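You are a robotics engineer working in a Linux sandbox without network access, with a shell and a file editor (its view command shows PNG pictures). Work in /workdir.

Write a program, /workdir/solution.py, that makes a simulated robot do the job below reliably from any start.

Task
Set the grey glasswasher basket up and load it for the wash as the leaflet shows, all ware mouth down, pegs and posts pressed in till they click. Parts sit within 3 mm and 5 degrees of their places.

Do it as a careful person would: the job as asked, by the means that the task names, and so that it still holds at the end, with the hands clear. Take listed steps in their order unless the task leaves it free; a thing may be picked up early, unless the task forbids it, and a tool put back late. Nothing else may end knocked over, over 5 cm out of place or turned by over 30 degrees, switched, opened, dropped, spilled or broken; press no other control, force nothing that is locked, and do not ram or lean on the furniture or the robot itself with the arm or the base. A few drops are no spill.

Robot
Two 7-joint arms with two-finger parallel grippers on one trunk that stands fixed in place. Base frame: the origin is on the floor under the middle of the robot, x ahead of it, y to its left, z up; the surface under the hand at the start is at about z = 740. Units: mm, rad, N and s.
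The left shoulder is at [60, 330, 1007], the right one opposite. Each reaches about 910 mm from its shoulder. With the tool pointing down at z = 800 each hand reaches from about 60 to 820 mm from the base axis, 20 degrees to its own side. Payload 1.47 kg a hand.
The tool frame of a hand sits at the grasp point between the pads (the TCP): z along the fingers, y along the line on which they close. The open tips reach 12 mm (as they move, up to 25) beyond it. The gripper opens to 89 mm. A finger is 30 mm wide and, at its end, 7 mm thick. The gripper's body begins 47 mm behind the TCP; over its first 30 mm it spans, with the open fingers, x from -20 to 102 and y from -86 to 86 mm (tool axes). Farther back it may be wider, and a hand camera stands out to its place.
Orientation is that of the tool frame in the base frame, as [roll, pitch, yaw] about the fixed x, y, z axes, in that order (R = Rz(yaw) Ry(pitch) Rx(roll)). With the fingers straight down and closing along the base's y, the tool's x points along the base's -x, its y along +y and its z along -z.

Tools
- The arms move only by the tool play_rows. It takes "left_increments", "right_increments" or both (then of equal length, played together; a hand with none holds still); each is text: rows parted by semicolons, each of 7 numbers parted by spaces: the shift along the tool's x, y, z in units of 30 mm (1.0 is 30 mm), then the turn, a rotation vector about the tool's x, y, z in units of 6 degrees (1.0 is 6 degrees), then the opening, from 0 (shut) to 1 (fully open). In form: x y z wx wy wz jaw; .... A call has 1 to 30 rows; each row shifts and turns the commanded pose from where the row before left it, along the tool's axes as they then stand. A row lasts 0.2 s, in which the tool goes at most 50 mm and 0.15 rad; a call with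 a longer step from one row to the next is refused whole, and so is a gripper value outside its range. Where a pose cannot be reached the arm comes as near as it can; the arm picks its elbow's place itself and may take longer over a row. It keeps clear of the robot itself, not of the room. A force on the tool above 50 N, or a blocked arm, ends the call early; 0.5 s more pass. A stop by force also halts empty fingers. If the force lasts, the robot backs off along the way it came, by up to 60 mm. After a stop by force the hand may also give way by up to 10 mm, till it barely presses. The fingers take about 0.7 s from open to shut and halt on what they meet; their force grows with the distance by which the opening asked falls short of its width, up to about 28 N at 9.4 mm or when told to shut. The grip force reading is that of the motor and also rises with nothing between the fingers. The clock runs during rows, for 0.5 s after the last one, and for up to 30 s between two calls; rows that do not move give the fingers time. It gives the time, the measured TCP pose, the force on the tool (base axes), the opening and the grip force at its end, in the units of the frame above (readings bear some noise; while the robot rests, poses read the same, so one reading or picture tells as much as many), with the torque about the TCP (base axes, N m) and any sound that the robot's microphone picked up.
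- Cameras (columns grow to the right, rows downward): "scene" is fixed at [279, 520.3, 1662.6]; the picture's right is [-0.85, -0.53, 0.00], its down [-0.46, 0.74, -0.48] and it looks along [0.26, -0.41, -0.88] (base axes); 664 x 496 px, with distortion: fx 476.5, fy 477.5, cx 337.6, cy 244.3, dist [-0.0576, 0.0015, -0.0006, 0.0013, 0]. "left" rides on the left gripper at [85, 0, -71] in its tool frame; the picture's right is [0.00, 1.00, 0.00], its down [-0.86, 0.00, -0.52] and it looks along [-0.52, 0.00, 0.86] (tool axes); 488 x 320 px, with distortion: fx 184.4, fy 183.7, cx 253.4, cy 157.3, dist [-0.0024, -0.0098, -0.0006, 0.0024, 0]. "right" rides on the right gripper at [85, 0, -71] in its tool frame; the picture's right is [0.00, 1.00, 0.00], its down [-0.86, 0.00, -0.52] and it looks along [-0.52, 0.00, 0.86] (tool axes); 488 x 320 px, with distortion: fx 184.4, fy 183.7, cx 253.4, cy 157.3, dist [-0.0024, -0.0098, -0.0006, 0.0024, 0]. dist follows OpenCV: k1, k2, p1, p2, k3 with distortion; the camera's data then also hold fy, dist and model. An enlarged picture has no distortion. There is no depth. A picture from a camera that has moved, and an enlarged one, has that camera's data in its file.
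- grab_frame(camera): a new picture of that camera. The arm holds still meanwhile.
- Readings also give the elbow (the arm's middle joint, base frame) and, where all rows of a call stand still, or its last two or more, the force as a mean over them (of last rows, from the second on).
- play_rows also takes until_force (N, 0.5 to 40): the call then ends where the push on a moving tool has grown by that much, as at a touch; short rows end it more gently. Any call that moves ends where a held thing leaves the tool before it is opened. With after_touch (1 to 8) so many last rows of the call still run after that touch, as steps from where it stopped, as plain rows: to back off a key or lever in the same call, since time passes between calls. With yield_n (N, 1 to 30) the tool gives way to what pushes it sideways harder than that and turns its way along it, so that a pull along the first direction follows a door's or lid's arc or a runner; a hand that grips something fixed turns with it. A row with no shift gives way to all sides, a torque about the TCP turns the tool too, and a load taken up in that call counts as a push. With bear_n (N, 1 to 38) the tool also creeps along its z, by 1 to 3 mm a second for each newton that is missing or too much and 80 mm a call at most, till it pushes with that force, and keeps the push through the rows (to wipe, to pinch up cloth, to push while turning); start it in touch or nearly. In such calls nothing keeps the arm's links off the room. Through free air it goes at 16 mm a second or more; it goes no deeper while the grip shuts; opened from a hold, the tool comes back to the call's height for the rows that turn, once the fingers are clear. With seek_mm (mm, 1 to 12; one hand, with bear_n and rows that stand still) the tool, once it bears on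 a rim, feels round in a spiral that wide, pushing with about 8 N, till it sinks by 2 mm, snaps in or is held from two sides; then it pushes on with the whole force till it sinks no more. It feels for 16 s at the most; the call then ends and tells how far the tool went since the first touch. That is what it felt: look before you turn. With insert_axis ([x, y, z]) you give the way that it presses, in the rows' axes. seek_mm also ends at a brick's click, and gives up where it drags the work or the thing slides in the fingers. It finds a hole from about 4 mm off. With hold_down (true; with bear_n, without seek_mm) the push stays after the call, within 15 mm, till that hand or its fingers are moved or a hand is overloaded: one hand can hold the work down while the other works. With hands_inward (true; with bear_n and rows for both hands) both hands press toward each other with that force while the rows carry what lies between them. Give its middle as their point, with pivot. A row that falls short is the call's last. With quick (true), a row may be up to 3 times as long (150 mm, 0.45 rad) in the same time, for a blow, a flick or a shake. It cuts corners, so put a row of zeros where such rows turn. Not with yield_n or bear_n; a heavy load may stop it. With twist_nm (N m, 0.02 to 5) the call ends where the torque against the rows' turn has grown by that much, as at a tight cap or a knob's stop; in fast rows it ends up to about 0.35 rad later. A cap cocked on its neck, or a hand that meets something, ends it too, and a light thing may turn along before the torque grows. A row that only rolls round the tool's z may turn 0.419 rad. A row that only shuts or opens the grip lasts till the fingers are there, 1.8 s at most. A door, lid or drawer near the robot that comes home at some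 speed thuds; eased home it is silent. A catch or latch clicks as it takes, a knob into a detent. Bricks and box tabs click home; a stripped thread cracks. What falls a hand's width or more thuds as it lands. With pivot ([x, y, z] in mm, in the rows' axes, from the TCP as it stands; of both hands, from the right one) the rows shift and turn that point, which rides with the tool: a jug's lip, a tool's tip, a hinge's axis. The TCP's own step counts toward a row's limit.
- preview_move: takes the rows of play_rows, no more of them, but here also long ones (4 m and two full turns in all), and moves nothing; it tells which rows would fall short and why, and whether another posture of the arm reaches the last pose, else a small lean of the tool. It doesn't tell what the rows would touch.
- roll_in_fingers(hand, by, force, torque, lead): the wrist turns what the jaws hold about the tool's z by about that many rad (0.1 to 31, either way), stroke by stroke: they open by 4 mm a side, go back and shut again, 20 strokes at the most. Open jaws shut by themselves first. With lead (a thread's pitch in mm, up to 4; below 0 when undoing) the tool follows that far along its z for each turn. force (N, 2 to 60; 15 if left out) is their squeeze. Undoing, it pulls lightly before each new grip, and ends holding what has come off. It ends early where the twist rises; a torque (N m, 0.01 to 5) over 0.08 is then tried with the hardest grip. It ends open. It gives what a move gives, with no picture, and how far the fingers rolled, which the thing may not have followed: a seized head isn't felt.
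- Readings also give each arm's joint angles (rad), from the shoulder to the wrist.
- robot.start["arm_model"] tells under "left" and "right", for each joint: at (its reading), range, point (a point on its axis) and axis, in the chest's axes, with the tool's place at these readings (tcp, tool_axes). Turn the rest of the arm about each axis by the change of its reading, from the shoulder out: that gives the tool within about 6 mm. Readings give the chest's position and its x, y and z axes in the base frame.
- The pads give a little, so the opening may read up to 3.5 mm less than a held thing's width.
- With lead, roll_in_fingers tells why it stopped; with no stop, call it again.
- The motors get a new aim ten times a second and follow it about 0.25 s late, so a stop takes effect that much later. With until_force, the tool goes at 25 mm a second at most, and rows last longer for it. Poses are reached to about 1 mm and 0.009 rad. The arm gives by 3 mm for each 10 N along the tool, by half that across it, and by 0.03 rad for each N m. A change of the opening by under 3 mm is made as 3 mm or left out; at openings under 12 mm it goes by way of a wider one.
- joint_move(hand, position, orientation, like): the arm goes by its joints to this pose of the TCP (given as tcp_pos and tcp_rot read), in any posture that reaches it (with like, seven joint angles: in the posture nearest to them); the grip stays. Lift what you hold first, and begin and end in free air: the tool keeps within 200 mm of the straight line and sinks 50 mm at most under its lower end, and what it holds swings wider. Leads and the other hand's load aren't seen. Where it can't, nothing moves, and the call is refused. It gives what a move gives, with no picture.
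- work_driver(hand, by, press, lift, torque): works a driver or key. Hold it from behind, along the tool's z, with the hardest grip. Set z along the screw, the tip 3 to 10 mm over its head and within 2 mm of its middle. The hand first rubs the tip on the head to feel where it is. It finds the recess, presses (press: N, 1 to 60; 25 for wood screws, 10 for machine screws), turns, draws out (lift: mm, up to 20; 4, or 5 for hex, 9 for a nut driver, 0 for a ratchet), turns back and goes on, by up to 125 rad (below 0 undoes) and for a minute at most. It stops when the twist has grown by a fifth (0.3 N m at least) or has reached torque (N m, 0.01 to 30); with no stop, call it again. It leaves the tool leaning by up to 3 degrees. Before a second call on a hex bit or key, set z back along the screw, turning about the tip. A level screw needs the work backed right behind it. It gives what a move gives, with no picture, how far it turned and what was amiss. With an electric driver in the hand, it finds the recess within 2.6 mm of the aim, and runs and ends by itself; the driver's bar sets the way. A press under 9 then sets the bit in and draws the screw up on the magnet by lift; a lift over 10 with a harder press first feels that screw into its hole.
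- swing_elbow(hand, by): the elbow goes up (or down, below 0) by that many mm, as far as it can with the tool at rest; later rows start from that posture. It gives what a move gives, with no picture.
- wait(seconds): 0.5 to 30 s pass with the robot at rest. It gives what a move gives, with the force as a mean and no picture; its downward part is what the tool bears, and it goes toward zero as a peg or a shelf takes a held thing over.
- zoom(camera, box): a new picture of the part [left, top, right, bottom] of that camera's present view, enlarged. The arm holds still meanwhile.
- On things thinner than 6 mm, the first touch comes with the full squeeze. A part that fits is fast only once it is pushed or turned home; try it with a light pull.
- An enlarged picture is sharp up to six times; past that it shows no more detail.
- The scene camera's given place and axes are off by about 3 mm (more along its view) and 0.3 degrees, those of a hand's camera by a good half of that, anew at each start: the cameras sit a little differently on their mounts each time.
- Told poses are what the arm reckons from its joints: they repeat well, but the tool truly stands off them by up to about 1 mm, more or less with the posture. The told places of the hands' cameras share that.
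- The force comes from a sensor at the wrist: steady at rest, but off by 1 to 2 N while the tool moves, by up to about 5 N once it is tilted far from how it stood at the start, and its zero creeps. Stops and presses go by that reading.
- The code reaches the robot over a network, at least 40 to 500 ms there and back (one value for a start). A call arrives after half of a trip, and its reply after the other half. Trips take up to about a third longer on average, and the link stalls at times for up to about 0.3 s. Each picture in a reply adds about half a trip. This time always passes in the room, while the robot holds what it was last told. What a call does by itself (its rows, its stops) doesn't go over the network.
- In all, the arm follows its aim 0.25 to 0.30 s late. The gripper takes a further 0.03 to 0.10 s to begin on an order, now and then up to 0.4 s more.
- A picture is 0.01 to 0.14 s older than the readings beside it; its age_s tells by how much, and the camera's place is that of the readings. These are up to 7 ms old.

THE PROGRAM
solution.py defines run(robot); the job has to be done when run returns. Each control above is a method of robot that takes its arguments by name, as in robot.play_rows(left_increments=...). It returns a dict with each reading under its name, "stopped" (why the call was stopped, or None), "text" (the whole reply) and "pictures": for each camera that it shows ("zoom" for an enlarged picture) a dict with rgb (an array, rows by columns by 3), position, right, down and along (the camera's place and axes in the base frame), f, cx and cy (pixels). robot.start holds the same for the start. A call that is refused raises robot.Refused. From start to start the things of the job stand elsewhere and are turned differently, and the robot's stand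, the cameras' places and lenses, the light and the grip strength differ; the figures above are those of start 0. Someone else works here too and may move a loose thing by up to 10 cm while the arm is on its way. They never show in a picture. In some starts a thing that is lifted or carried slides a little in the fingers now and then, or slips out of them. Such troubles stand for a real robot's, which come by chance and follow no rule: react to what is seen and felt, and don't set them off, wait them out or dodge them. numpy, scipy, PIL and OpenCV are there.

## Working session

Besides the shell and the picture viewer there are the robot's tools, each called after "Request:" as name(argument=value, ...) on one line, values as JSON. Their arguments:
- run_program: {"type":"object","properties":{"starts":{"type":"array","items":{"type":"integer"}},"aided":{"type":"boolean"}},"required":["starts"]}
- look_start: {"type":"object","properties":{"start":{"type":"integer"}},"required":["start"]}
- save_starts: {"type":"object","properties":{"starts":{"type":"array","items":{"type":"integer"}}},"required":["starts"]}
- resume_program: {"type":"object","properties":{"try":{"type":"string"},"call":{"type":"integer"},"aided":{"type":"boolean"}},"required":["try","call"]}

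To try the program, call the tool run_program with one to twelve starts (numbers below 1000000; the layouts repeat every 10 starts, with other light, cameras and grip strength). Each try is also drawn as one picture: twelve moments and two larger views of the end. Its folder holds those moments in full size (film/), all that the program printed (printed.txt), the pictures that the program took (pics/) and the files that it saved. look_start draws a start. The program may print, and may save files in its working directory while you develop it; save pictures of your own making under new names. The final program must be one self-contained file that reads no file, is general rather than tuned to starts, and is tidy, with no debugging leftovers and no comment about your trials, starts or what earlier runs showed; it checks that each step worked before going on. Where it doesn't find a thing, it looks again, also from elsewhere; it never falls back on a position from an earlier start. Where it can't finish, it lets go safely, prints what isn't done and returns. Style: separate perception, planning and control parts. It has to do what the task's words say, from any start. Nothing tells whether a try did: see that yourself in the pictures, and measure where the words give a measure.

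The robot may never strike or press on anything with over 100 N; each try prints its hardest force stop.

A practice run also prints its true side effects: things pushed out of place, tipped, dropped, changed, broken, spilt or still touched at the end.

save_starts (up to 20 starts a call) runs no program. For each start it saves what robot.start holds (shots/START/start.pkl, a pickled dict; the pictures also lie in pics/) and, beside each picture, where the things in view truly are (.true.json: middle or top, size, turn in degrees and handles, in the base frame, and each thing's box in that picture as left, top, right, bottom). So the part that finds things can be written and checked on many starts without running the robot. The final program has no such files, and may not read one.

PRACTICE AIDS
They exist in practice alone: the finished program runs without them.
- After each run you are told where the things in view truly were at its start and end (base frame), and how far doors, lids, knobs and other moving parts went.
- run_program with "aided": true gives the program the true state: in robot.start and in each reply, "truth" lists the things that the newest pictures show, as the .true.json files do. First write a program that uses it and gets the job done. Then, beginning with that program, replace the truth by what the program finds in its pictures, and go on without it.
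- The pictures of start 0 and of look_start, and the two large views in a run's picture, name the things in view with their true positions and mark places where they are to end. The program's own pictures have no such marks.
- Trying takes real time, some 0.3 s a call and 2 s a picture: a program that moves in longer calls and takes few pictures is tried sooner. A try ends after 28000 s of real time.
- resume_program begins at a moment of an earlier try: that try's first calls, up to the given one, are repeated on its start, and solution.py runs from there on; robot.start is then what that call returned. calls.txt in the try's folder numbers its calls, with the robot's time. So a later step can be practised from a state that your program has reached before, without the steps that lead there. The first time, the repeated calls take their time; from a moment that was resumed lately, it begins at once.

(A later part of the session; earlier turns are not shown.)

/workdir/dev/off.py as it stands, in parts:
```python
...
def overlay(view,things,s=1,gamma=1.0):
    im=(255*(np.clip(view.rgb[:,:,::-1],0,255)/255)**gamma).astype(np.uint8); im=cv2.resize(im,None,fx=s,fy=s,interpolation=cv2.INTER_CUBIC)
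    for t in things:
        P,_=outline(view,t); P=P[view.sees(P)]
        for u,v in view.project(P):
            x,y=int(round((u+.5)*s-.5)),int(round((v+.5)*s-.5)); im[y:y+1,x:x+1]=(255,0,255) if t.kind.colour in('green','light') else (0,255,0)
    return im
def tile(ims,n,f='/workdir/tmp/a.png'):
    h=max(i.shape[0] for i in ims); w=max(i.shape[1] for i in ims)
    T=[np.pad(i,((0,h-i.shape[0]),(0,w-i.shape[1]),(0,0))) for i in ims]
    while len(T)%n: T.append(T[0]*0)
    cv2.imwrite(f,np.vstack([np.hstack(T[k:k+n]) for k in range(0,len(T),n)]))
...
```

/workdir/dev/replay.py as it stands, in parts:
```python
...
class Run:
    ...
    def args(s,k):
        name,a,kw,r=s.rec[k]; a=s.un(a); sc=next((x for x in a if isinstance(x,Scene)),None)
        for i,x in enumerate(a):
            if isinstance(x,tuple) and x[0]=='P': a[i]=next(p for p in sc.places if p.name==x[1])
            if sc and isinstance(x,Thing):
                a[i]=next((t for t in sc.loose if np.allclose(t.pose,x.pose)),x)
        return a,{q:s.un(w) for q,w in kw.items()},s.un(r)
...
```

View /workdir/tmp/a.png

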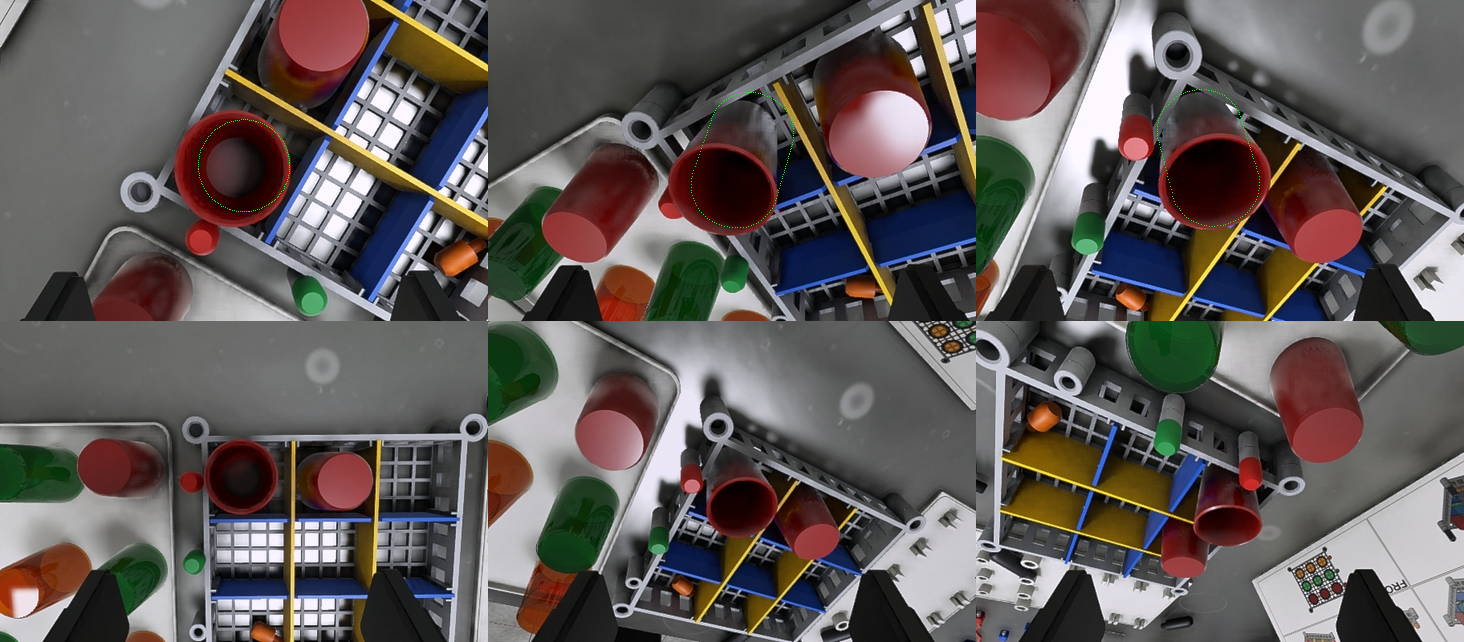

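```bash
cd /workdir && sed -n 1,420p src/30_perception.py
```

```text
# =============================================================================
# Perception
# =============================================================================

HUES = {"red": (357, 13), "orange": (24, 13), "yellow": (50, 16), "green": (135, 45), "blue": (222, 25)}


def white_balance(pictures):
    """Channel gains that make the mostly grey room grey."""
    pixels = np.vstack([picture["rgb"][::3, ::3].reshape(-1, 3) for picture in pictures]).astype(float)
    pixels = pixels[(pixels.min(1) > 35) & (pixels.max(1) < 225)]
    if not len(pixels):
        return np.ones(3)
    return 1 / np.median(pixels / pixels.mean(1, keepdims=True), axis=0)


class View:
    """A picture, the camera that took it, and the parts of the robot that were in its way."""

    def __init__(self, picture, gains=np.ones(3), mount_error=np.zeros(3), blockers=()):
        self.rgb = (picture["rgb"] * gains).astype(np.float32)
        self.axes = unit([picture[key] for key in ("right", "down", "along")])
        self.eye = np.asarray(picture["position"], float) + mount_error @ self.axes
        self.focal = np.array([picture["f"], picture.get("fy", picture["f"])])
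        self.centre = np.array([picture["cx"], picture["cy"]])
        self.lens = picture.get("dist")
        self.size = np.array(self.rgb.shape[1::-1])
        self.blockers = list(blockers)
        self._images = {}

    def depth(self, points):
        return (points - self.eye) @ self.axes[2]

    def pixel_size(self, points):
        """Millimetres to a pixel at these points."""
        return np.maximum(self.depth(points), 1.0) / self.focal[0]

    def project(self, points):
        local = (points - self.eye) @ self.axes.T
        flat = np.clip(local[..., :2] / np.maximum(local[..., 2:], 1.0), -2, 2)
        if self.lens is not None:
            k1, k2, p1, p2, k3 = self.lens
            x, y = flat[..., 0], flat[..., 1]
            r2 = np.minimum(x * x + y * y, 3.0)
            gain = 1 + r2 * (k1 + r2 * (k2 + r2 * k3))
            flat = np.stack([x * gain + 2 * p1 * x * y + p2 * (r2 + 2 * x * x),
                             y * gain + p1 * (r2 + 2 * y * y) + 2 * p2 * x * y], -1)
        return flat * self.focal + self.centre

    def sees(self, points, blockers=(), margin=0.0):
        """Which points lie in the picture and are not hidden by the robot or the given solids."""
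        pixels = self.project(points)
        inside = (pixels > 2) & (pixels < self.size - 3)
        seen = (self.depth(points) > 20) & inside[..., 0] & inside[..., 1]
        if seen.any():
            points = points[seen]
            screens = near_line(self.blockers + list(blockers), self.eye, *bounding_ball(points))
            if screens:
                seen[seen] = ~np.any([solid.hides(self.eye, points, margin) for solid in screens], 0)
        return seen

    @staticmethod
    def sample(image, pixels):
        return ndimage.map_coordinates(image, [pixels[..., 1], pixels[..., 0]], order=1, mode="nearest")

    def _cached(self, key, make):
        if key not in self._images:
            self._images[key] = make()
        return self._images[key]

    @cached_property
    def smooth(self):
        return cv2.GaussianBlur(self.rgb, (0, 0), 0.8)

    @cached_property
    def channels(self):
        return cv2.split(self.smooth)

    @cached_property
    def light(self):
        return np.log(self.smooth.mean(2) + 12)

    def likeness(self, colour):
        """An image that is high on things of this colour."""
        def make():
            if colour in ("light", "dark"):
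                return self.light if colour == "light" else -self.light
            hue = cv2.cvtColor(self.smooth, cv2.COLOR_RGB2HSV)[..., 0]
            middle, width = HUES[colour]
            off = np.abs((hue - middle + 180) % 360 - 180) / width
            return self.saturation * np.clip((1.25 - off) * 2, 0, 1)
        return self._cached(("likeness", colour), make)

    @cached_property
    def saturation(self):
        top = self.smooth.max(2)
        return (top - self.smooth.min(2)) / (top + 10)

    def blobs(self, colour, width):
        """An image that is high on patches of this colour that are about so many pixels wide."""
        narrow, wide = (int(np.clip(share * width, 3, 400)) | 1 for share in (0.45, 2.4))

        def make():
            image = self.likeness(colour).astype(np.float32)
            if colour == "dark":
                image = np.maximum(image, np.percentile(image, 30)) - np.maximum(self.saturation - 0.3, 0) * 2
                image = cv2.GaussianBlur(image, (0, 0), width / 4)
            else:
                image = cv2.morphologyEx(image, cv2.MORPH_OPEN, np.ones((narrow, narrow), np.uint8))
            return cv2.morphologyEx(image, cv2.MORPH_TOPHAT, np.ones((wide, wide), np.uint8))
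        return self._cached(("blobs", colour, wide), make)

    def mask(self, colour, pixel_size):
        """The pixels of this colour; dark means darker than what lies round a post."""
        def make():
            if colour != "dark":
                return self.likeness(colour) > 0.3
            span = int(np.clip(50 / pixel_size, 5, 400)) | 1
            grey = np.minimum(self.light, np.percentile(self.light, 70))
            around = cv2.morphologyEx(grey, cv2.MORPH_CLOSE, np.ones((span, span), np.uint8))
            dark = (around - self.light > 0.3) & (self.saturation < 0.45)
            glints, count = ndimage.label(~dark)
            widths = ndimage.maximum(ndimage.distance_transform_edt(~dark), glints, np.arange(count + 1))
            return dark | (2 * widths * pixel_size < 9)[glints]
        return self._cached(("mask", colour), make)

    def inset(self, colour, points):
        """How many millimetres inside the coloured area each point appears; negative outside."""
        sizes = self.pixel_size(points)

        def make():
            mask = self.mask(colour, float(np.median(sizes))).astype(np.uint8)
            mask = cv2.morphologyEx(mask, cv2.MORPH_CLOSE, np.ones((3, 3), np.uint8))
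            return (cv2.distanceTransform(mask, cv2.DIST_L2, 5) - cv2.distanceTransform(1 - mask, cv2.DIST_L2, 5)
                    - (mask - np.float32(0.5)))
        return self.sample(self._cached(("inset", colour), make), self.project(points)) * sizes

    def from_above(self, image, xs, ys, z):
        """The image laid flat on a level plane, and where the plane is in sight."""
        points = lattice(xs, ys, [z]).reshape(len(xs), len(ys), 3)
        return self.sample(image, self.project(points)), self.sees(points)


# --- Fitting a shape to the edges in pictures --------------------------------

def outline(view, thing):
    """Points on the thing's visible edges, with their outward normals in the picture."""
    if thing.kind.marks is not None:
        points = carry(thing.pose, thing.kind.marks[0])
        outward = thing.kind.marks[1] @ thing.pose[:3, :3].T
        pixels = view.project(points)
        along = view.project(points + 0.1 * np.cross(thing.axis, outward)) - pixels
        normals = unit(along[:, ::-1] * (1, -1))
        return points, normals * np.sign(((view.project(points + 0.1 * outward) - pixels) * normals).sum(1))[:, None]
    hulls = []
    for piece in thing.kind.pieces:
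        corners = carry(thing.pose, piece)
        pixels = view.project(corners)
        order = cv2.convexHull(pixels.astype(np.float32), returnPoints=False)[:, 0]
        hulls.append((corners[order], pixels[order]))
    all_points, all_normals = [], []
    for corners, pixels in hulls:
        ways = np.roll(corners, -1, 0) - corners
        sides = np.roll(pixels, -1, 0) - pixels
        lengths = np.linalg.norm(sides, axis=1) * view.pixel_size(corners)
        spacing = np.clip(lengths.sum() / 150, 1.0, 2.0)
        ends = np.cumsum(lengths)
        places = np.arange(spacing / 2, ends[-1], spacing)
        side = np.searchsorted(ends, places)
        points = corners[side] + ways[side] * (1 - (ends[side] - places) / lengths[side])[:, None]
        normals = unit(sides[side, ::-1] * (1, -1))
        normals *= np.sign(((pixels[side] - pixels.mean(0)) * normals).sum(1))[:, None]
        probes = view.project(points) + normals * (0.7 / view.pixel_size(points))[:, None]
        keep = np.ones(len(points), bool)
        for _, other in hulls:
            if other is not pixels:
                keep &= ~inside_hull(other, probes)
        all_points.append(points[keep])
        all_normals.append(normals[keep])
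    return np.vstack(all_points), np.vstack(all_normals)


def inside_hull(hull, pixels):
    sides = np.roll(hull, -1, 0) - hull
    ways = pixels[:, None] - hull
    turns = sides[:, 0] * ways[..., 1] - sides[:, 1] * ways[..., 0]
    return (turns >= 0).all(1) | (turns <= 0).all(1)


def find_edges(view, thing, reach, blockers):
    """Look across the outline for the true edges.

    Returns the outline points in sight, their normals, how far outside of each
    the edge lies (mm), and how clear it is (0 to 1).
    """
    points, normals = outline(view, thing)
    seen = view.sees(points, blockers, 0.3)
    points, normals = points[seen], normals[seen]
    if not len(points):
        return points, normals, np.zeros(0), np.zeros(0)
    sizes = view.pixel_size(points)
    span = max(reach / np.median(sizes), 2.0)
    stride = max(0.5, span / 24)
    lag = max(1, round(1.0 / stride))
    steps = np.arange(-np.ceil(span / stride) - lag, np.ceil(span / stride) + lag + 1) * stride
    pixels = view.project(points)[:, None] + normals[:, None] * steps[:, None]

    def drop(image):
        profile = view.sample(image, pixels)
        return profile[:, :-2 * lag] - profile[:, 2 * lag:]

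    colour = thing.kind.colour
    slope = drop(view.likeness(colour))
    if colour in HUES:
        slope = slope + 0.4 * np.abs(drop(view.light)) * (slope > 0.01)
    else:
        slope = np.maximum(slope, -0.4 * slope)
    steps = steps[lag:-lag]
    each = np.arange(len(points))
    best = (slope * (1 - 0.4 * (steps / steps[-1]) ** 2)).argmax(1)
    clear = np.clip((slope[each, best] - 0.02) / 0.06, 0, 1) * (best > 0) * (best < len(steps) - 1)
    # Blur leaves an edge in place only in the plain colour values, so these give its exact place.
    change = np.stack([drop(channel) for channel in view.channels], -1)
    change = (change * unit(change[each, best])[:, None]).sum(-1)
    best = (change * (np.abs(steps - steps[best, None]) <= max(1.6, stride))).argmax(1)
    weights = np.maximum(change - 0.6 * change[each, best, None], 0)
    weights *= np.abs(steps - steps[best, None]) <= max(1.6, stride)
    return points, normals, (weights * steps).sum(1) / np.maximum(weights.sum(1), 1e-9) * sizes, clear


GLIMPSED = 0.4      # the share of its outline that shows a thing to be where it is expected
SURE = 0.65         # the share that has to be found for a thing to count as seen
PLAIN = 0.8         # the same for a peg, which has look-alikes
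CLEARLY = 0.1       # the gain in that share that tells one fit from another
LOOSE = (20, 20, 20, 0.5, 0.5, 0.5)
LEVEL = (20, 20, 20, 1e-4, 1e-4, 0.5)
UPRIGHT = (20, 20, 2, 1e-4, 1e-4, 0.5)


def fit(thing, views, freedom=LOOSE, frame=np.eye(3), reaches=(4, 3, 2, 1.2, 0.8), blockers=()):
    """Move a thing till its outline lies on the edges in all views.

    `freedom` tells how far it may be off in shift and turn along the axes of
    `frame`. The score of the result is the share of its outline found.
    """
    pivot, pose = thing.middle, thing.pose
    stiffness, gone = np.diag(1 / np.square(freedom)), np.zeros(6)
    for reach in reaches:
        rows, targets, weights, scales = [], [], [], []
        for view in views:
            points, normals, offsets, clear = find_edges(view, Thing(thing.kind, pose), reach, blockers)
            if not len(points):
                continue
            pixels, sizes = view.project(points), view.pixel_size(points)
            slopes = np.column_stack([((view.project(points + 0.1 * axis) - pixels) * normals).sum(1)
                                      for axis in np.eye(3)]) * (10 * sizes[:, None])
            rows.append(np.hstack([slopes @ frame, np.cross(points - pivot, slopes) @ frame]))
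            targets.append(offsets)
            weights.append(clear * min(1.0, 120 / len(points)) / (0.6 + 4 * sizes ** 2))
            scales.append(np.maximum(reach / 3, 0.7 * sizes))
        if not rows:
            return Thing(thing.kind, pose, 0.0)
        rows, targets, weights, scales = map(np.concatenate, (rows, targets, weights, scales))
        step = np.zeros(6)
        for widen in (3, 1.5, 1, 1):
            robust = weights / (1 + ((rows @ step - targets) / (widen * scales)) ** 2) ** 2
            step = np.linalg.solve(rows.T * robust @ rows + stiffness, rows.T * robust @ targets - stiffness @ gone)
        spin = turn(frame @ step[3:])
        pose = make_pose(pivot + frame @ step[:3] + spin @ (pose[:3, 3] - pivot), spin @ pose[:3, :3])
        pivot, gone = pivot + frame @ step[:3], gone + step
    result = Thing(thing.kind, pose)
    result.score = support(result, views, blockers)
    return result


def steady_fit(thing, views, tight, loose, frame=np.eye(3), reaches=(4, 3, 2, 1.2, 0.8), blockers=()):
    """Fit with the tight freedom, and with the loose one only where that is clearly better."""
    steady = slide_to_ends(fit(thing, views, tight, frame, reaches, blockers), views, blockers)
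    if steady.score > 1 - CLEARLY:
        return steady
    free = fit(thing, views, loose, frame, reaches, blockers)
    return free if free.score > steady.score + CLEARLY else steady


def fit_on_floor(thing, views, reaches, blockers):
    """Fit ware that should stand flat; it may be held up by something, but it can't have sunk in."""
    flat, raised = (fit(thing, views, freedom, reaches=reaches, blockers=blockers)
                    for freedom in ((5, 5, 0.3, 0.001, 0.001, 0.1), (5, 5, 5, 0.05, 0.05, 0.1)))
    return raised if raised.score > flat.score + CLEARLY and raised.pose[2, 3] > thing.pose[2, 3] + 3 else flat


def slide_to_ends(thing, views, blockers=()):
    """The long edges of a divider fit anywhere along its length; find where its ends do too."""
    if thing.kind not in DIVIDERS or thing.score > 0.95:
        return thing
    best = best_of(fit(Thing(thing.kind, thing.pose @ make_pose(X * slide)), views, (8, 1, 1, 0.005, 0.005, 0.005),
                       thing.pose[:3, :3], (6, 4, 3, 2, 1.2, 0.8), blockers) for slide in (-9, 9, -18, 18))
    return best if best.score > thing.score + 0.03 else thing


def best_of(things):
    return max(things, key=lambda thing: thing.score, default=None)


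def proven(thing):
    return thing.score > (PLAIN if thing.kind in PEGS else SURE)


def support(thing, views, blockers=()):
    """The share of the outline in sight that has a clear edge close by."""
    found, total = 0.0, 0
    for view in views:
        points, _, offsets, clear = find_edges(view, thing, 2.5, blockers)
        found += (clear * (np.abs(offsets) < 0.8 + 0.6 * view.pixel_size(points))).sum()
        total += len(points)
    return found / max(total, 25)


SHIFT_ONLY = (10, 10, 10, 1e-5, 1e-5, 1e-5)


def measure_mount(view, tool):
    """How far the camera stands off its told place, in its own axes, judged by the open fingers."""
    told = OPEN_FINGERS.at(tool)
    view.blockers = []
    seen = fit(told, [view], SHIFT_ONLY, reaches=(4, 3, 2, 1.2, 0.8, 0.6))
    return view.axes @ (told.pose - seen.pose)[:3, 3] if seen.score > 0.75 else None


def register(view, landmark, blockers):
    """Shift the view so that it agrees with the landmark; tells whether the landmark is there."""
    seen = fit(landmark, [view], (2, 2, 0.7, 1e-5, 1e-5, 1e-5), view.axes.T, (3, 2, 1.2, 0.8), blockers)
    shift = (landmark.pose - seen.pose)[:3, 3]
    if seen.score < 0.55 or np.linalg.norm(shift) > 3.5:
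        return False
    view.eye = view.eye + shift
    return True


def find_in_hand(guess, tool, views, blockers):
    """A held thing, which may have slid or swung between the pads; None if it can't be made out."""
    pads, frame = tool @ make_pose(Z * 12), tool[:3, :3]
    best = Thing(guess.kind, guess.pose, 0.0)
    if not guess.kind.stem:
        best = fit(guess, views, (0.7, 0.7, 1, 0.002, 0.002, 0.003), frame, blockers=blockers)
    to_beat = best.score + CLEARLY
    for swing, aside, along in itertools.product((0, -0.2, 0.2, -0.45, 0.45), (0, -8, 8), (0, 8, -8, 16)):
        start = guess.at(pads @ make_pose((aside, 0, along), turn(Y * swing)) @ inverse(pads))
        seen = fit(start, views, (8, 1.5, 8, 0.05, 0.3, 0.05), frame, (5, 4, 3, 2, 1.2, 0.8), blockers)
        if seen.score > to_beat:
            best, to_beat = seen, seen.score
        if best.score > SURE:
            break
    best = refit_divider(best, views, blockers)
    return best if best.score > 0.5 else None


# --- Finding things without a guess ------------------------------------------

def match_marks(kind, views, xs, ys, heights, yaws, step=2.0):
    """Search level planes for the light rims of the basket or the holder."""
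    points, outward = kind.marks
    half = int(np.abs(points[:, :2]).max() * 1.5 / step) + 2
    xs, ys = (np.arange(low - half * step, high + half * step, step) for low, high in (xs, ys))
    best = (-np.inf, None)
    for z in heights:
        total, count = np.zeros((len(xs), len(ys)), np.float32), 1e-3
        for view in views:
            flat, seen = view.from_above(view.light, xs, ys, z + points[:, 2].max())
            ridges = cv2.morphologyEx(flat, cv2.MORPH_TOPHAT, np.ones((5, 5), np.uint8))
            total, count = total + np.minimum(ridges, 0.4) * seen, count + seen
        ridges = (total / count).astype(np.float32)
        for yaw in yaws:
            template = np.zeros((2 * half + 1, 2 * half + 1), np.float32)
            for inset, weight in ((2.3, 1), (-2.5, -1)):
                cells = np.rint((points - inset * outward) @ turn(Z * yaw).T / step).astype(int) + half
                np.add.at(template, (cells[:, 0], cells[:, 1]), weight / len(points))
            response = cv2.matchTemplate(ridges, template, cv2.TM_CCORR)
            i, j = np.unravel_index(response.argmax(), response.shape)
            if response[i, j] > best[0]:
                best = (response[i, j], make_pose((xs[i + half], ys[j + half], z), turn(Z * yaw)))
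    return Thing(kind, best[1])


def find_dividers(kind, views, xs, ys, top):
    """Dividers that stand with their upper edge at the given height, best first."""
    xs, ys = np.arange(*xs, 1.5), np.arange(*ys, 1.5)
    votes = np.ones((len(xs), len(ys)))
    counts = np.zeros_like(votes)
    for view in views:
        flat, seen = view.from_above(view.likeness(kind.colour), xs, ys, top - 1)
        votes = np.where(seen, np.minimum(votes, flat), votes)
        counts += seen
    mask = cv2.dilate(((votes > 0.2) & (counts > 0)).astype(np.uint8), np.ones((5, 5), np.uint8))
    labels, count = ndimage.label(mask)
    length = 2 * kind.solids[0].half[0]
    found = []
    for label in range(1, count + 1):
        cells = np.argwhere(labels == label)
        points = np.column_stack([xs[cells[:, 0]], ys[cells[:, 1]]])
        middle, size, angle = cv2.minAreaRect(points.astype(np.float32))
        if not (0.7 * length < max(size) < 1.3 * length and min(size) < 45):
            continue
        axes = turn(Z * (angle + (90 if size[1] > size[0] else 0)) * DEG)
        guesses = [Thing(kind, make_pose(np.array([*middle, top]) + axes[:, 1] * aside, axes))
                   for aside in np.arange(-min(size) / 2, min(size) / 2 + 1, 4)]
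        best = best_of(fit(guess, views, (20, 20, 1, 0.01, 0.005, 0.5), axes, (6, 4, 2, 1.2)) for guess in guesses)
        found.append(slide_to_ends(best, views))
    return sorted((thing for thing in found if thing.score > 0.45), key=lambda thing: -thing.score)


def border_gap(colour, views, points, blockers):
    """How far the points appear from the border of a colour; inside counts less, as a twin may lie behind."""
    total, count = 0.25, 0.5
    for view in views:
        seen, inset = view.sees(points, blockers), view.inset(colour, points)
        total, count = total + seen * np.maximum(np.minimum(inset / 8, 0.5), np.minimum(-inset / 6, 1.5)), count + seen
    return total / count
```

```bash
cd /workdir/runs && for r in 025_start4*; do grep -H -E "INJECT <(red beaker|green glass|amber glass)" -A14 $r/log.txt | grep -E "INJECT|find_round|fit_on_floor|steady_fit" | sed -E 's/log.txt.//; s/yaw[-0-9.]+ //g; s/  +/ /g; s/(red beaker|green glass|amber glass) \[([0-9 ])/[\2/g' | cut -c7-230; done
```

```text
art40/[ 830 #397] INJECT <[624.2 99.5 812.4] ax[ 0. -0.01 1. ] s0.87>
art40/[ 844 #406] fit_on_floor r233 [v119 v120 v121] -> <[625. 107.4 747.9] ax[0. 0. 1.] s0.75> (2s)
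art40/[ 1303 #639] INJECT <[478.4 219.4 842.6] ax[ 0.01 -0. 1. ] s0.96>
art40/[ 1315 #646] find_round r351 amber glass [v186 v187 v188] [ 84.28 354.28] [[0. 0. 1.]] 8 -> [] 
art40/[ 1315 #646] find_round r352 amber glass [v186 v187 v188] [ 84.28 354.28] 8 -> [<[468.4 280.3 742.7] ax[0.32 0.44 0.84] s0.53>] (2s)
art40/[ 1325 #654] find_round r354 amber glass [v189 v190 v191 v192] [[0. 0. 1.]] 8 -> [] 
art40/[ 1360 #676] find_round r355 amber glass [-459.62 660.38] [[0. 0. 1.]] 8 -> [<[472.1 286.8 747.6] ax[0. 0. 1.] s0.42>] (2s)
art40/[ 1360 #676] find_round r356 amber glass [-459.62 660.38] 8 -> [] (8s)
art40/[ 1368 #680] steady_fit r358 [v203 v204] -> <[470.8 286.5 747.7] ax[ 0. -0. 1.] s0.36> 
art41/[ 1118 #450] INJECT <[540.9 327.8 887.9] ax[ 0.15 -0. 0.99] s0.87>
art41/[ 1128 #457] find_round r267 red beaker [v146 v147 v148] [[0. 0. 1.]] -> [<[584.9 238.3 743.9] ax[-0. 0. 1.] s0.75> <[436.4 270.4 744.1] ax[0. 0. 1.] s0.66>] 
art41/[ 1128 #457] find_round r268 red beaker [v146 v147 v148] -> [] (4s)
art41/[ 1136 #461] steady_fit r272 [v149 v150] -> <[584.3 237.4 743.3] ax[-0. 0. 1.] s0.75> 
art41/[ 1320 #522] INJECT <[616.8 84.1 843.3] ax[-0. -0. 1.] s0.87>
art41/[ 1330 #529] fit_on_floor r307 [v161 v162 v163] -> <[624. 76.9 747.8] ax[-0. 0. 1.] s0.33> 
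art41/[ 1341 #535] find_round r308 red beaker [v164 v165 v166] [-58.13 211.87] [[0. 0. 1.]] 8 -> [<[636.2 188.3 744.1] ax[-0. -0. 1.] s0.84>] 
art41/[ 1341 #535] find_round r309 red beaker [v164 v165 v166] [-58.13 211.87] 8 -> [<[633.7 189.6 749.9] ax[ 0.02 -0.01 1. ] s0.47>] (4s)
art41/[ 1351 #539] steady_fit r311 [v167 v168] -> <[636.7 188.2 743.9] ax[0. 0. 1.] s0.92> 
art41/[ 1704 #684] INJECT <[568. -44.2 843.9] ax[0. 0. 1.] s0.90>
art41/[ 1724 #692] find_round r370 green glass [v202 v203 v204] [-179.13 90.87] [[0. 0. 1.]] -> [] 
art41/[ 1724 #692] find_round r371 green glass [v202 v203 v204] [-179.13 90.87] -> [<[581.7 14.1 778.8] ax[-0.78 -0.01 0.63] s0.64>] (5s)
art41/[ 1738 #698] steady_fit r375 [v205 v206] -> <[434.2 351.6 743.6] ax[-0. 0. 1.] s0.89> 
art41/[ 1930 #798] INJECT <[542.8 168.6 843.4] ax[ 0.01 -0. 1. ] s0.66>
art41/[ 1941 #805] find_round r425 green glass [v233 v234 v235] [ 33.61 303.61] [[0. 0. 1.]] -> [] 
art41/[ 1941 #805] find_round r426 green glass [v233 v234 v235] [ 33.61 303.61] -> [<[555.9 78.8 813.2] ax[0.23 0.97 0.04] s0.63> <[508.9 5.4 785.4] ax[0.79 0.49 0.36] s0.42>] (9s)
art41/[ 1952 #809] steady_fit r428 [v236 v237] -> <[578.3 21. 787.8] ax[-0.67 -0.03 0.74] s0.25> 
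art41/[ 1966 #817] find_round r430 green glass [v238 v239 v240 v241] [[0. 0. 1.]] -> [] 
art41/[ 2011 #840] find_round r431 green glass [-542.37 577.63] [[0. 0. 1.]] -> [] 
art41/[ 2011 #840] find_round r432 green glass [-542.37 577.63] -> [<[572. 27.9 782.3] ax[-0.84 -0.07 0.54] s0.46> <[552. 80.1 807.2] ax[0.3 0.94 0.14] s0.46>] (20s)
art41/[ 2692 #1198] INJECT <[520.8 66.9 951.7] ax[0.04 0.04 1. ] s0.58>
art41/[ 2703 #1205] find_round r567 amber glass [v371 v372 v373] [-66.39 203.61] [[0. 0. 1.]] 8 -> [] 
art41/[ 2703 #1205] find_round r568 amber glass [v371 v372 v373] [-66.39 203.61] 8 -> [] 
art41/[ 2709 #1209] steady_fit r570 [v374 v375] -> <[532.9 272.9 743.4] ax[0. 0. 1.] s0.97> 
art42/[ 1480 #626] INJECT <[626.8 -47.2 804.2] ax[-0. -0. 1.] s0.83>
art42/[ 1498 #635] fit_on_floor r371 [v200 v201 v202] -> <[625.1 -45.9 747.5] ax[-0. -0. 1.] s0.79> 
art42/[ 1509 #641] steady_fit r372 [v203 v204] -> <[521. 298.6 743.3] ax[0. 0. 1.] s0.74> 
art42/[ 1863 #828] INJECT <[520.8 219.5 835.3] ax[ 0. -0. 1.] s1.00>
art42/[ 1873 #835] find_round r465 amber glass [v255 v256 v257] [ 84.43 354.43] [[0. 0. 1.]] -> [<[520. 218.8 743. ] ax[ 0. -0. 1.] s0.83>] 
art42/[ 1873 #835] find_round r466 amber glass [v255 v256 v257] [ 84.43 354.43] -> [] (3s)
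art42/[ 1880 #839] steady_fit r468 [v258 v259] -> <[520. 218.2 743.3] ax[ 0. -0. 1.] s0.99> 
art43/[ 1085 #491] INJECT <[637.7 -9.2 844. ] ax[-0. -0. 1.] s0.71>
art43/[ 1097 #498] find_round r269 red beaker [v167 v168 v169] [-144.23 125.77] [[0. 0. 1.]] -> [] 
art43/[ 1097 #498] find_round r270 red beaker [v167 v168 v169] [-144.23 125.77] -> [] (9s)
art43/[ 1113 #504] steady_fit r273 [v170 v171] -> <[573.1 363.5 742.9] ax[0. 0. 1.] s0.92> 
art43/[ 1227 #550] INJECT <[674.2 5. 843.9] ax[ 0.01 -0.01 1. ] s0.73>
art43/[ 1240 #557] fit_on_floor r299 [v182 v183 v184] -> <[673.9 -0.5 747.3] ax[ 0. -0. 1.] s0.02> 
art43/[ 1249 #563] find_round r300 red beaker [v185 v186 v187] [-135.46 134.54] [[0. 0. 1.]] -> [] 
art43/[ 1249 #563] find_round r301 red beaker [v185 v186 v187] [-135.46 134.54] -> [<[640.5 61. 819. ] ax[-0.95 0.11 -0.31] s0.52>] (7s)
art43/[ 1267 #573] find_round r303 red beaker [v188 v189 v190 v191] [[0. 0. 1.]] -> [] 
art43/[ 1522 #697] INJECT <[674.6 73.3 800.4] ax[0. 0. 1.] s0.84>
art43/[ 1537 #706] fit_on_floor r333 [v243 v244 v245] -> <[678.9 70.3 747.3] ax[ 0. -0. 1.] s0.14> 
art43/[ 1546 #712] find_round r334 red beaker [v246 v247 v248] [-64.72 205.28] [[0. 0. 1.]] 8 -> [] 
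art43/[ 1546 #712] find_round r335 red beaker [v246 v247 v248] [-64.72 205.28] 8 -> [<[697.5 72.9 788.7] ax[-0.62 -0.15 0.77] s0.44>] (9s)
art43/[ 1562 #720] find_round r337 red beaker [v249 v250 v251 v252] [[0. 0. 1.]] 8 -> [] 
art44/[ 1682 #813] INJECT <[578.7 278.9 846. ] ax[-0. 0. 1.] s0.96>
art44/[ 1692 #820] find_round r417 amber glass [v245 v246 v247] [[0. 0. 1.]] -> [<[577.2 281.8 743.5] ax[0. 0. 1.] s0.70>] 
art44/[ 1692 #820] find_round r418 amber glass [v245 v246 v247] -> [<[577.2 282.1 746.7] ax[0.16 0.01 0.99] s0.42>] (3s)
art44/[ 1698 #824] steady_fit r420 [v248 v249] -> <[576.6 281.6 742.9] ax[ 0. -0. 1.] s0.99> 
art46/[ 3250 #1122] INJECT <[450.4 194.9 843.6] ax[ 0.01 -0.01 1. ] s0.91>
art46/[ 3262 #1129] find_round r678 red beaker [v414 v415 v416] [ 59.61 329.61] [[0. 0. 1.]] -> [] 
art46/[ 3262 #1129] find_round r679 red beaker [v414 v415 v416] [ 59.61 329.61] -> [] 
art46/[ 3270 #1133] steady_fit r681 [v417 v418] -> <[475.2 401.9 743.7] ax[0. 0. 1.] s0.94> 
art46/[ 3729 #1369] INJECT <[550.4 331.6 843.9] ax[-0. -0. 1.] s0.98>
art46/[ 3740 #1376] find_round r775 amber glass [v493 v494 v495] [[0. 0. 1.]] -> [<[476.7 321.7 743.7] ax[ 0. -0. 1.] s0.98> <[572.4 400.6 743.6] ax[ 0. -0. 1.] s0.87>] 
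art46/[ 3740 #1376] find_round r776 amber glass [v493 v494 v495] -> [<[417.6 258.8 789.6] ax[-0.23 -0.04 -0.97] s0.41>] 
art46/[ 3748 #1380] steady_fit r780 [v496 v497] -> <[477.7 322.3 743.9] ax[0. 0. 1.] s0.97> 
art46/[ 3847 #1427] INJECT <[433. 50.2 804.4] ax[0.01 0. 1. ] s0.86>
art46/[ 3865 #1436] fit_on_floor r809 [v510 v511 v512] -> <[435.8 46.2 747.8] ax[ 0. -0. 1.] s0.62> 
art47/[ 1284 #521] INJECT <[639.9 133.7 845.3] ax[-0. -0. 1.] s0.91>
art47/[ 1295 #528] find_round r303 green glass [v147 v148 v149] [ -1.33 268.67] [[0. 0. 1.]] -> [<[564.4 192. 743.5] ax[0. 0. 1.] s0.89> <[653.4 234.4 743.8] ax[-0. -0. 1.] s0.89>] 
art47/[ 1295 #528] find_round r304 green glass [v147 v148 v149] [ -1.33 268.67] -> [] 
art47/[ 1304 #532] steady_fit r308 [v150 v151] -> <[564.3 191.8 743.1] ax[-0. -0. 1.] s0.94> 
art48/[ 1711 #691] INJECT <[585.8 150.9 842.7] ax[ 0.01 -0. 1. ] s0.89>
art48/[ 1722 #698] find_round r455 green glass [v239 v240 v241] [ 15.76 285.76] [[0. 0. 1.]] -> [] 
art48/[ 1722 #698] find_round r456 green glass [v239 v240 v241] [ 15.76 285.76] -> [] 
art48/[ 1729 #702] steady_fit r459 [v242 v243] -> <[692.6 443.2 743.5] ax[ 0. -0. 1.] s0.87> 
art49/[ 1000 #465] INJECT <[632.1 106. 844.2] ax[-0. 0. 1.] s0.88>
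art49/[ 1012 #472] find_round r273 red beaker [v133 v134 v135] [-29.01 240.99] [[0. 0. 1.]] 8 -> [<[646.6 200.5 744. ] ax[-0. -0. 1.] s0.81>] 
art49/[ 1012 #472] find_round r274 red beaker [v133 v134 v135] [-29.01 240.99] 8 -> [<[647.1 200.9 744.1] ax[-0.01 -0.01 1. ] s0.82>] (6s)
art49/[ 1022 #476] steady_fit r276 [v136 v137] -> <[646.5 201.1 743.6] ax[-0.01 -0.01 1. ] s0.68> 
art49/[ 1452 #708] INJECT <[470.2 314. 818.6] ax[-0. 0. 1.] s0.99>
art49/[ 1463 #715] find_round r397 amber glass [v207 v208 v209] [[0. 0. 1.]] 8 -> [<[470.5 313.9 743.3] ax[ 0. -0. 1.] s0.95>] 
art49/[ 1463 #715] find_round r398 amber glass [v207 v208 v209] 8 -> [] 
art49/[ 1470 #719] steady_fit r400 [v210 v211] -> <[470.6 314.3 743.4] ax[0. 0. 1.] s0.96> 
```

```bash
cd /workdir && sed -n 470,612p src/30_perception.py; cd dev; cat > /tmp/a1.py <<'E'
from replay import *
ims=[]
for s,k in ((40,352),(41,268),(41,371),(43,270),(43,335),(46,679),(48,456)):
    r=Run('025_start%d'%s); a,kw,res=r.args(k)
    ims+=[cv2.resize(overlay(v,[],1),None,fx=0.8,fy=0.8,interpolation=cv2.INTER_AREA) for v in a[1]]
tile(ims,3)
E
PYTHONPATH=.:$PYTHONPATH python /tmp/a1.py
```

```text
        slots, total = carry(thing.pose, thing.kind.slots), 0.0
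        for view in views:
            points = slots[view.sees(slots, blockers), None] + np.arange(-8, 8.1, 1)[:, None] * thing.pose[:3, 0]
            colours = np.log(12 + np.stack([view.sample(image, view.project(points)) for image in view.channels], -1))
            departures = np.linalg.norm(colours - np.median(colours, 1, keepdims=True), axis=-1)
            total += np.maximum(departures[:, 5:12].max(1, initial=0) - departures[:, [0, 1, -2, -1]].max(1), 0).sum()
        return total

    over = Thing(divider.kind, divider.pose @ make_pose(-Z * DIVIDER_HEIGHT, turn(X * np.pi)), divider.score)
    return max((divider, over), key=lambda thing: contrast(thing) + 0.3 * thing.axis[2])


def holder_under(dividers, views, table):
    """The holder, from the dividers that stand in it: the long ones in its first two pairs of clips."""
    guesses = []
    for divider in dividers:
        axes = turn(Z * (yaw_of(divider.pose) % np.pi - np.pi / 2))
        for x in (0, 50) if divider.kind is LONG_DIVIDER else (100, 150):
            guesses.append(make_pose((*divider.pose[:2, 3], table + HOLDER_HEIGHT) - x * axes[:, 0], axes))
    blockers = [solid for divider in dividers for solid in divider.solids]
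    agreed = max(guesses, key=lambda pose: sum(pose_gap(pose, other)[0] < 12 for other in guesses))
    return fit(Thing(HOLDER, agreed), views, (3, 3, 0.1, 1e-4, 1e-4, 0.01), reaches=(3, 2, 1.5), blockers=blockers)


def spine(kind):
    """Heights and radii of a row of balls that fill a round thing."""
    length, stem_radius = kind.stem or (0, 0)
    heights = np.linspace(0, kind.height, 9)[1:-1]
    radii = np.minimum(kind.radius_at(heights), np.minimum(heights, kind.height - heights))
    if length:
        heights = np.r_[-length * 0.8, -length * 0.45, heights]
        radii = np.r_[length * 0.2, stem_radius, radii]
    return heights, radii


def core(thing):
    """The middles of those balls."""
    return thing.pose[:3, 3] + spine(thing.kind)[0][:, None] * thing.axis


def spread_directions(tilts, spacing):
    """Unit vectors at the given angles from the vertical."""
    return np.vstack([circle(np.sin(tilt), max(1, int(2 * np.pi * np.sin(tilt) / spacing)), np.cos(tilt))
                      for tilt in np.multiply(tilts, DEG)])


LYING_OR_STANDING = spread_directions([0, 70, 90, 110, 180], 10 * DEG)
ANY_DIRECTION = spread_directions(range(0, 181, 15), 17 * DEG)


def misfit(kind, views, points, radii, blockers=()):
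    """How far balls at these points stick out of the kind's colour, and how many views see them."""
    total, count = np.zeros(points.shape[:-1]), np.zeros(points.shape[:-1])
    for view in views:
        seen = view.sees(points, blockers)
        out = np.clip(radii - view.inset(kind.colour, points), 0, 1.2 * kind.radius) / kind.radius
        total, count = total + seen * out ** 2, count + seen
    return np.where(count > 0, total / np.maximum(count, 1), 0.15), count


def coloured_share(thing, views, blockers=()):
    """How much of the thing's length shows its colour; the stem, which look-alikes lack, counts most."""
    heights, points = spine(thing.kind)[0], core(thing)
    weights = np.array([view.sees(points, blockers) for view in views]) * np.where(heights < 0, 2, 1)
    inside = np.array([view.inset(thing.kind.colour, points) > -0.5 * view.pixel_size(points) for view in views])
    return (weights * inside).sum() / max(weights.sum(), 1)


def refit_spigot(thing, views, blockers):
    """Fit a peg or post also from a little along its length and end for end, where a fit may stick."""
    kind, trials = thing.kind, []
    end_for_end = make_pose(Z * (kind.height - kind.stem[0]), turn(X * np.pi))
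    for start in [make_pose(Z * slide) for slide in (0, -3.5, 3.5)] + [end_for_end]:
        trials.append(fit(Thing(kind, thing.pose @ start), views, blockers=blockers))
        trials[-1].score *= coloured_share(trials[-1], views, blockers)
    return best_of(trials)


def laid_flat(thing, views, floor, blockers):
    """A peg or post that all but lies on the floor, as lying on it if the views bear that out."""
    kind = thing.kind
    rise = floor + kind.radius - thing.middle[2]
    if abs(rise) > 6 or abs(thing.axis[2]) > 0.15:
        return thing
    axes = axes_along(thing.axis * (1, 1, 0), thing.pose[:3, 0])
    flat = Thing(kind, make_pose(thing.middle + Z * rise - axes[:, 2] * kind.height / 2, axes))
    flat = fit(flat, views, (10, 10, 0.4, 0.003, 0.003, 0.3), reaches=(6, 4, 3, 2, 1.2, 0.8), blockers=blockers)
    flat.score *= coloured_share(flat, views, blockers)
    return flat if flat.score > thing.score - CLEARLY else thing


def blob_strength(views, colour, width, points, blockers):
    """How plainly the views agree on a patch of this colour and width at the points."""
    total, count = np.zeros(len(points)), np.ones(len(points))
    for view in views:
        seen = view.sees(points, blockers)
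        if seen.any():
            image = view.blobs(colour, width / np.median(view.pixel_size(points[seen])))
            total[seen] += view.sample(image, view.project(points[seen]))
        count += seen
    return total / count


def darker_share(thing, views, blockers):
    """The share of the outline at which a thing is much darker than its surroundings, as a shadow is not."""
    darker = []
    for view in views:
        points, normals = outline(view, thing)
        seen = view.sees(points, blockers)
        if seen.sum() > 0.3 * len(seen):
            pixels, outward = view.project(points[seen]), (normals / view.pixel_size(points)[:, None])[seen]
            inside = np.median(view.sample(view.light, pixels - 4 * outward))
            darker += list(np.clip((view.sample(view.light, pixels + 5 * outward) - inside - 0.1) / 0.3, 0, 1))
    return np.mean(darker) if darker else 1.0


def find_round(kind, views, xs, ys, heights, directions, freedom=LOOSE, tries=8, blockers=(), taken=()):
    """Pegs, posts or ware with their middles in the given ranges and outside the taken solids, best first."""
    step = kind.radius / 4
    seeds = lattice(np.arange(*xs, step), np.arange(*ys, step), heights)
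    seeds = seeds[np.any([view.inset(kind.colour, seeds) > 0.3 * kind.radius for view in views], 0)]
    seeds = seeds[clearance(seeds, taken) > 0.3 * kind.radius]
    if not len(seeds):
        return []
    along, radii = spine(kind)
    strength = blob_strength(views, kind.colour, 2 * kind.radius, seeds, blockers)
    strength *= np.clip(1 - 2 * misfit(kind, views, seeds, radii.max(), blockers)[0], 0, 1)
    seeds = seeds[np.argsort(-strength)[:(strength > 0.06).sum()]]
    slides = kind.height / 2 + np.linspace(-1, 1, 11) * (kind.height / 2 - 0.6 * kind.radius)
    reaches = np.array([4, 3, 2, 1.2, 0.8]) * (kind.radius / 10) ** 0.6
    found = []
    for _ in range(tries):
        if not len(seeds):
            break
        gaps = np.linalg.norm(seeds[:, :2] - seeds[0, :2], axis=1)
        nearby = seeds[gaps < 2.5 * step][:8]
        origins = (nearby[:, None, None] - slides[:, None, None] * directions).reshape(-1, 3)
        axes = np.tile(directions, (len(nearby) * len(slides), 1))
        middles = origins[:, 2] + axes[:, 2] * kind.height / 2
        keep = (middles > min(heights) - 2) & (middles < max(heights) + 2)
        origins, axes = origins[keep], axes[keep]
        costs = misfit(kind, views, origins[:, None] + along[:, None] * axes[:, None], radii, blockers)[0].mean(1)
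        trials = []
```

View /workdir/tmp/a.png

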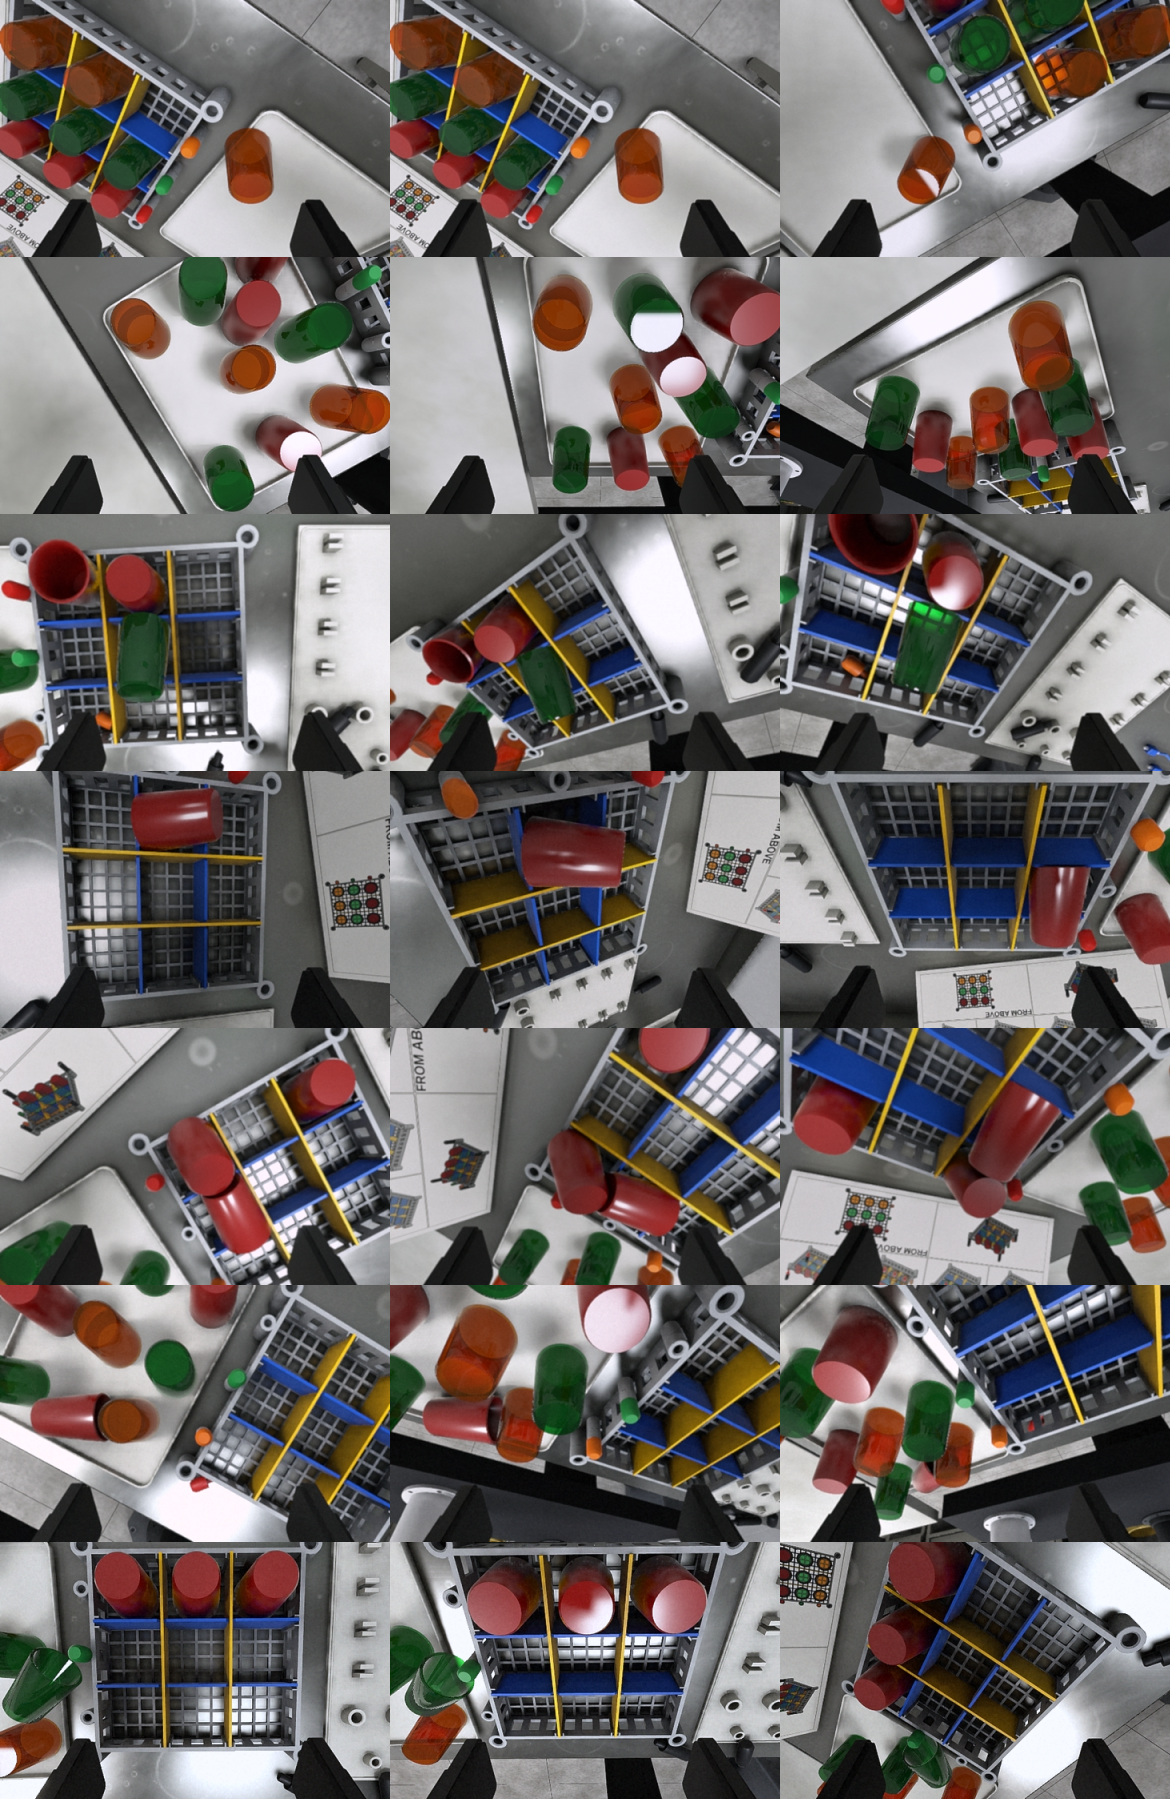

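```bash
cd /workdir && sed -n 612,640p src/30_perception.py
```

```text
        trials = []
        while len(trials) < 4 and costs.min() < 0.2:
            k = costs.argmin()
            trials.append(fit(Thing(kind, make_pose(origins[k], axes_along(axes[k]))), views, freedom,
                              reaches=reaches, blockers=blockers))
            trials[-1].score *= coloured_share(trials[-1], views, blockers)
            costs[(axes @ axes[k] > 0.85) & (np.linalg.norm(origins - origins[k], axis=1) < kind.radius)] = np.inf
        best = best_of(trials)
        spent = gaps < kind.radius
        if best is not None and best.score > 0.4:
            spent |= clearance(seeds, best.solids) < 0.3 * kind.radius
            found.append(best)
        seeds = seeds[~spent]
    return without_overlaps(found)


def find_leaflet(views, xs, ys, table):
    """The leaflet as a leaning slab, from the bright edge along its foot."""
    xs, ys = np.arange(*xs, 3.0), np.arange(*ys, 3.0)
    total, count = 0, 0
    for view in views:
        flat, seen = view.from_above(view.light, xs, ys, table)
        seen = seen[:-4] & seen[4:]
        total, count = total + seen * (flat[4:] - flat[:-4] > 0.3), count + seen
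    cells = np.argwhere(total > 0.6 * count)
    points = np.column_stack([xs[cells[:, 0]] + 6, ys[cells[:, 1]], np.full(len(cells), table)])
    best = (200, None)
    for yaw in np.arange(-25, 25.1, 1.0) * DEG:
        local = points @ turn(Z * yaw)
```

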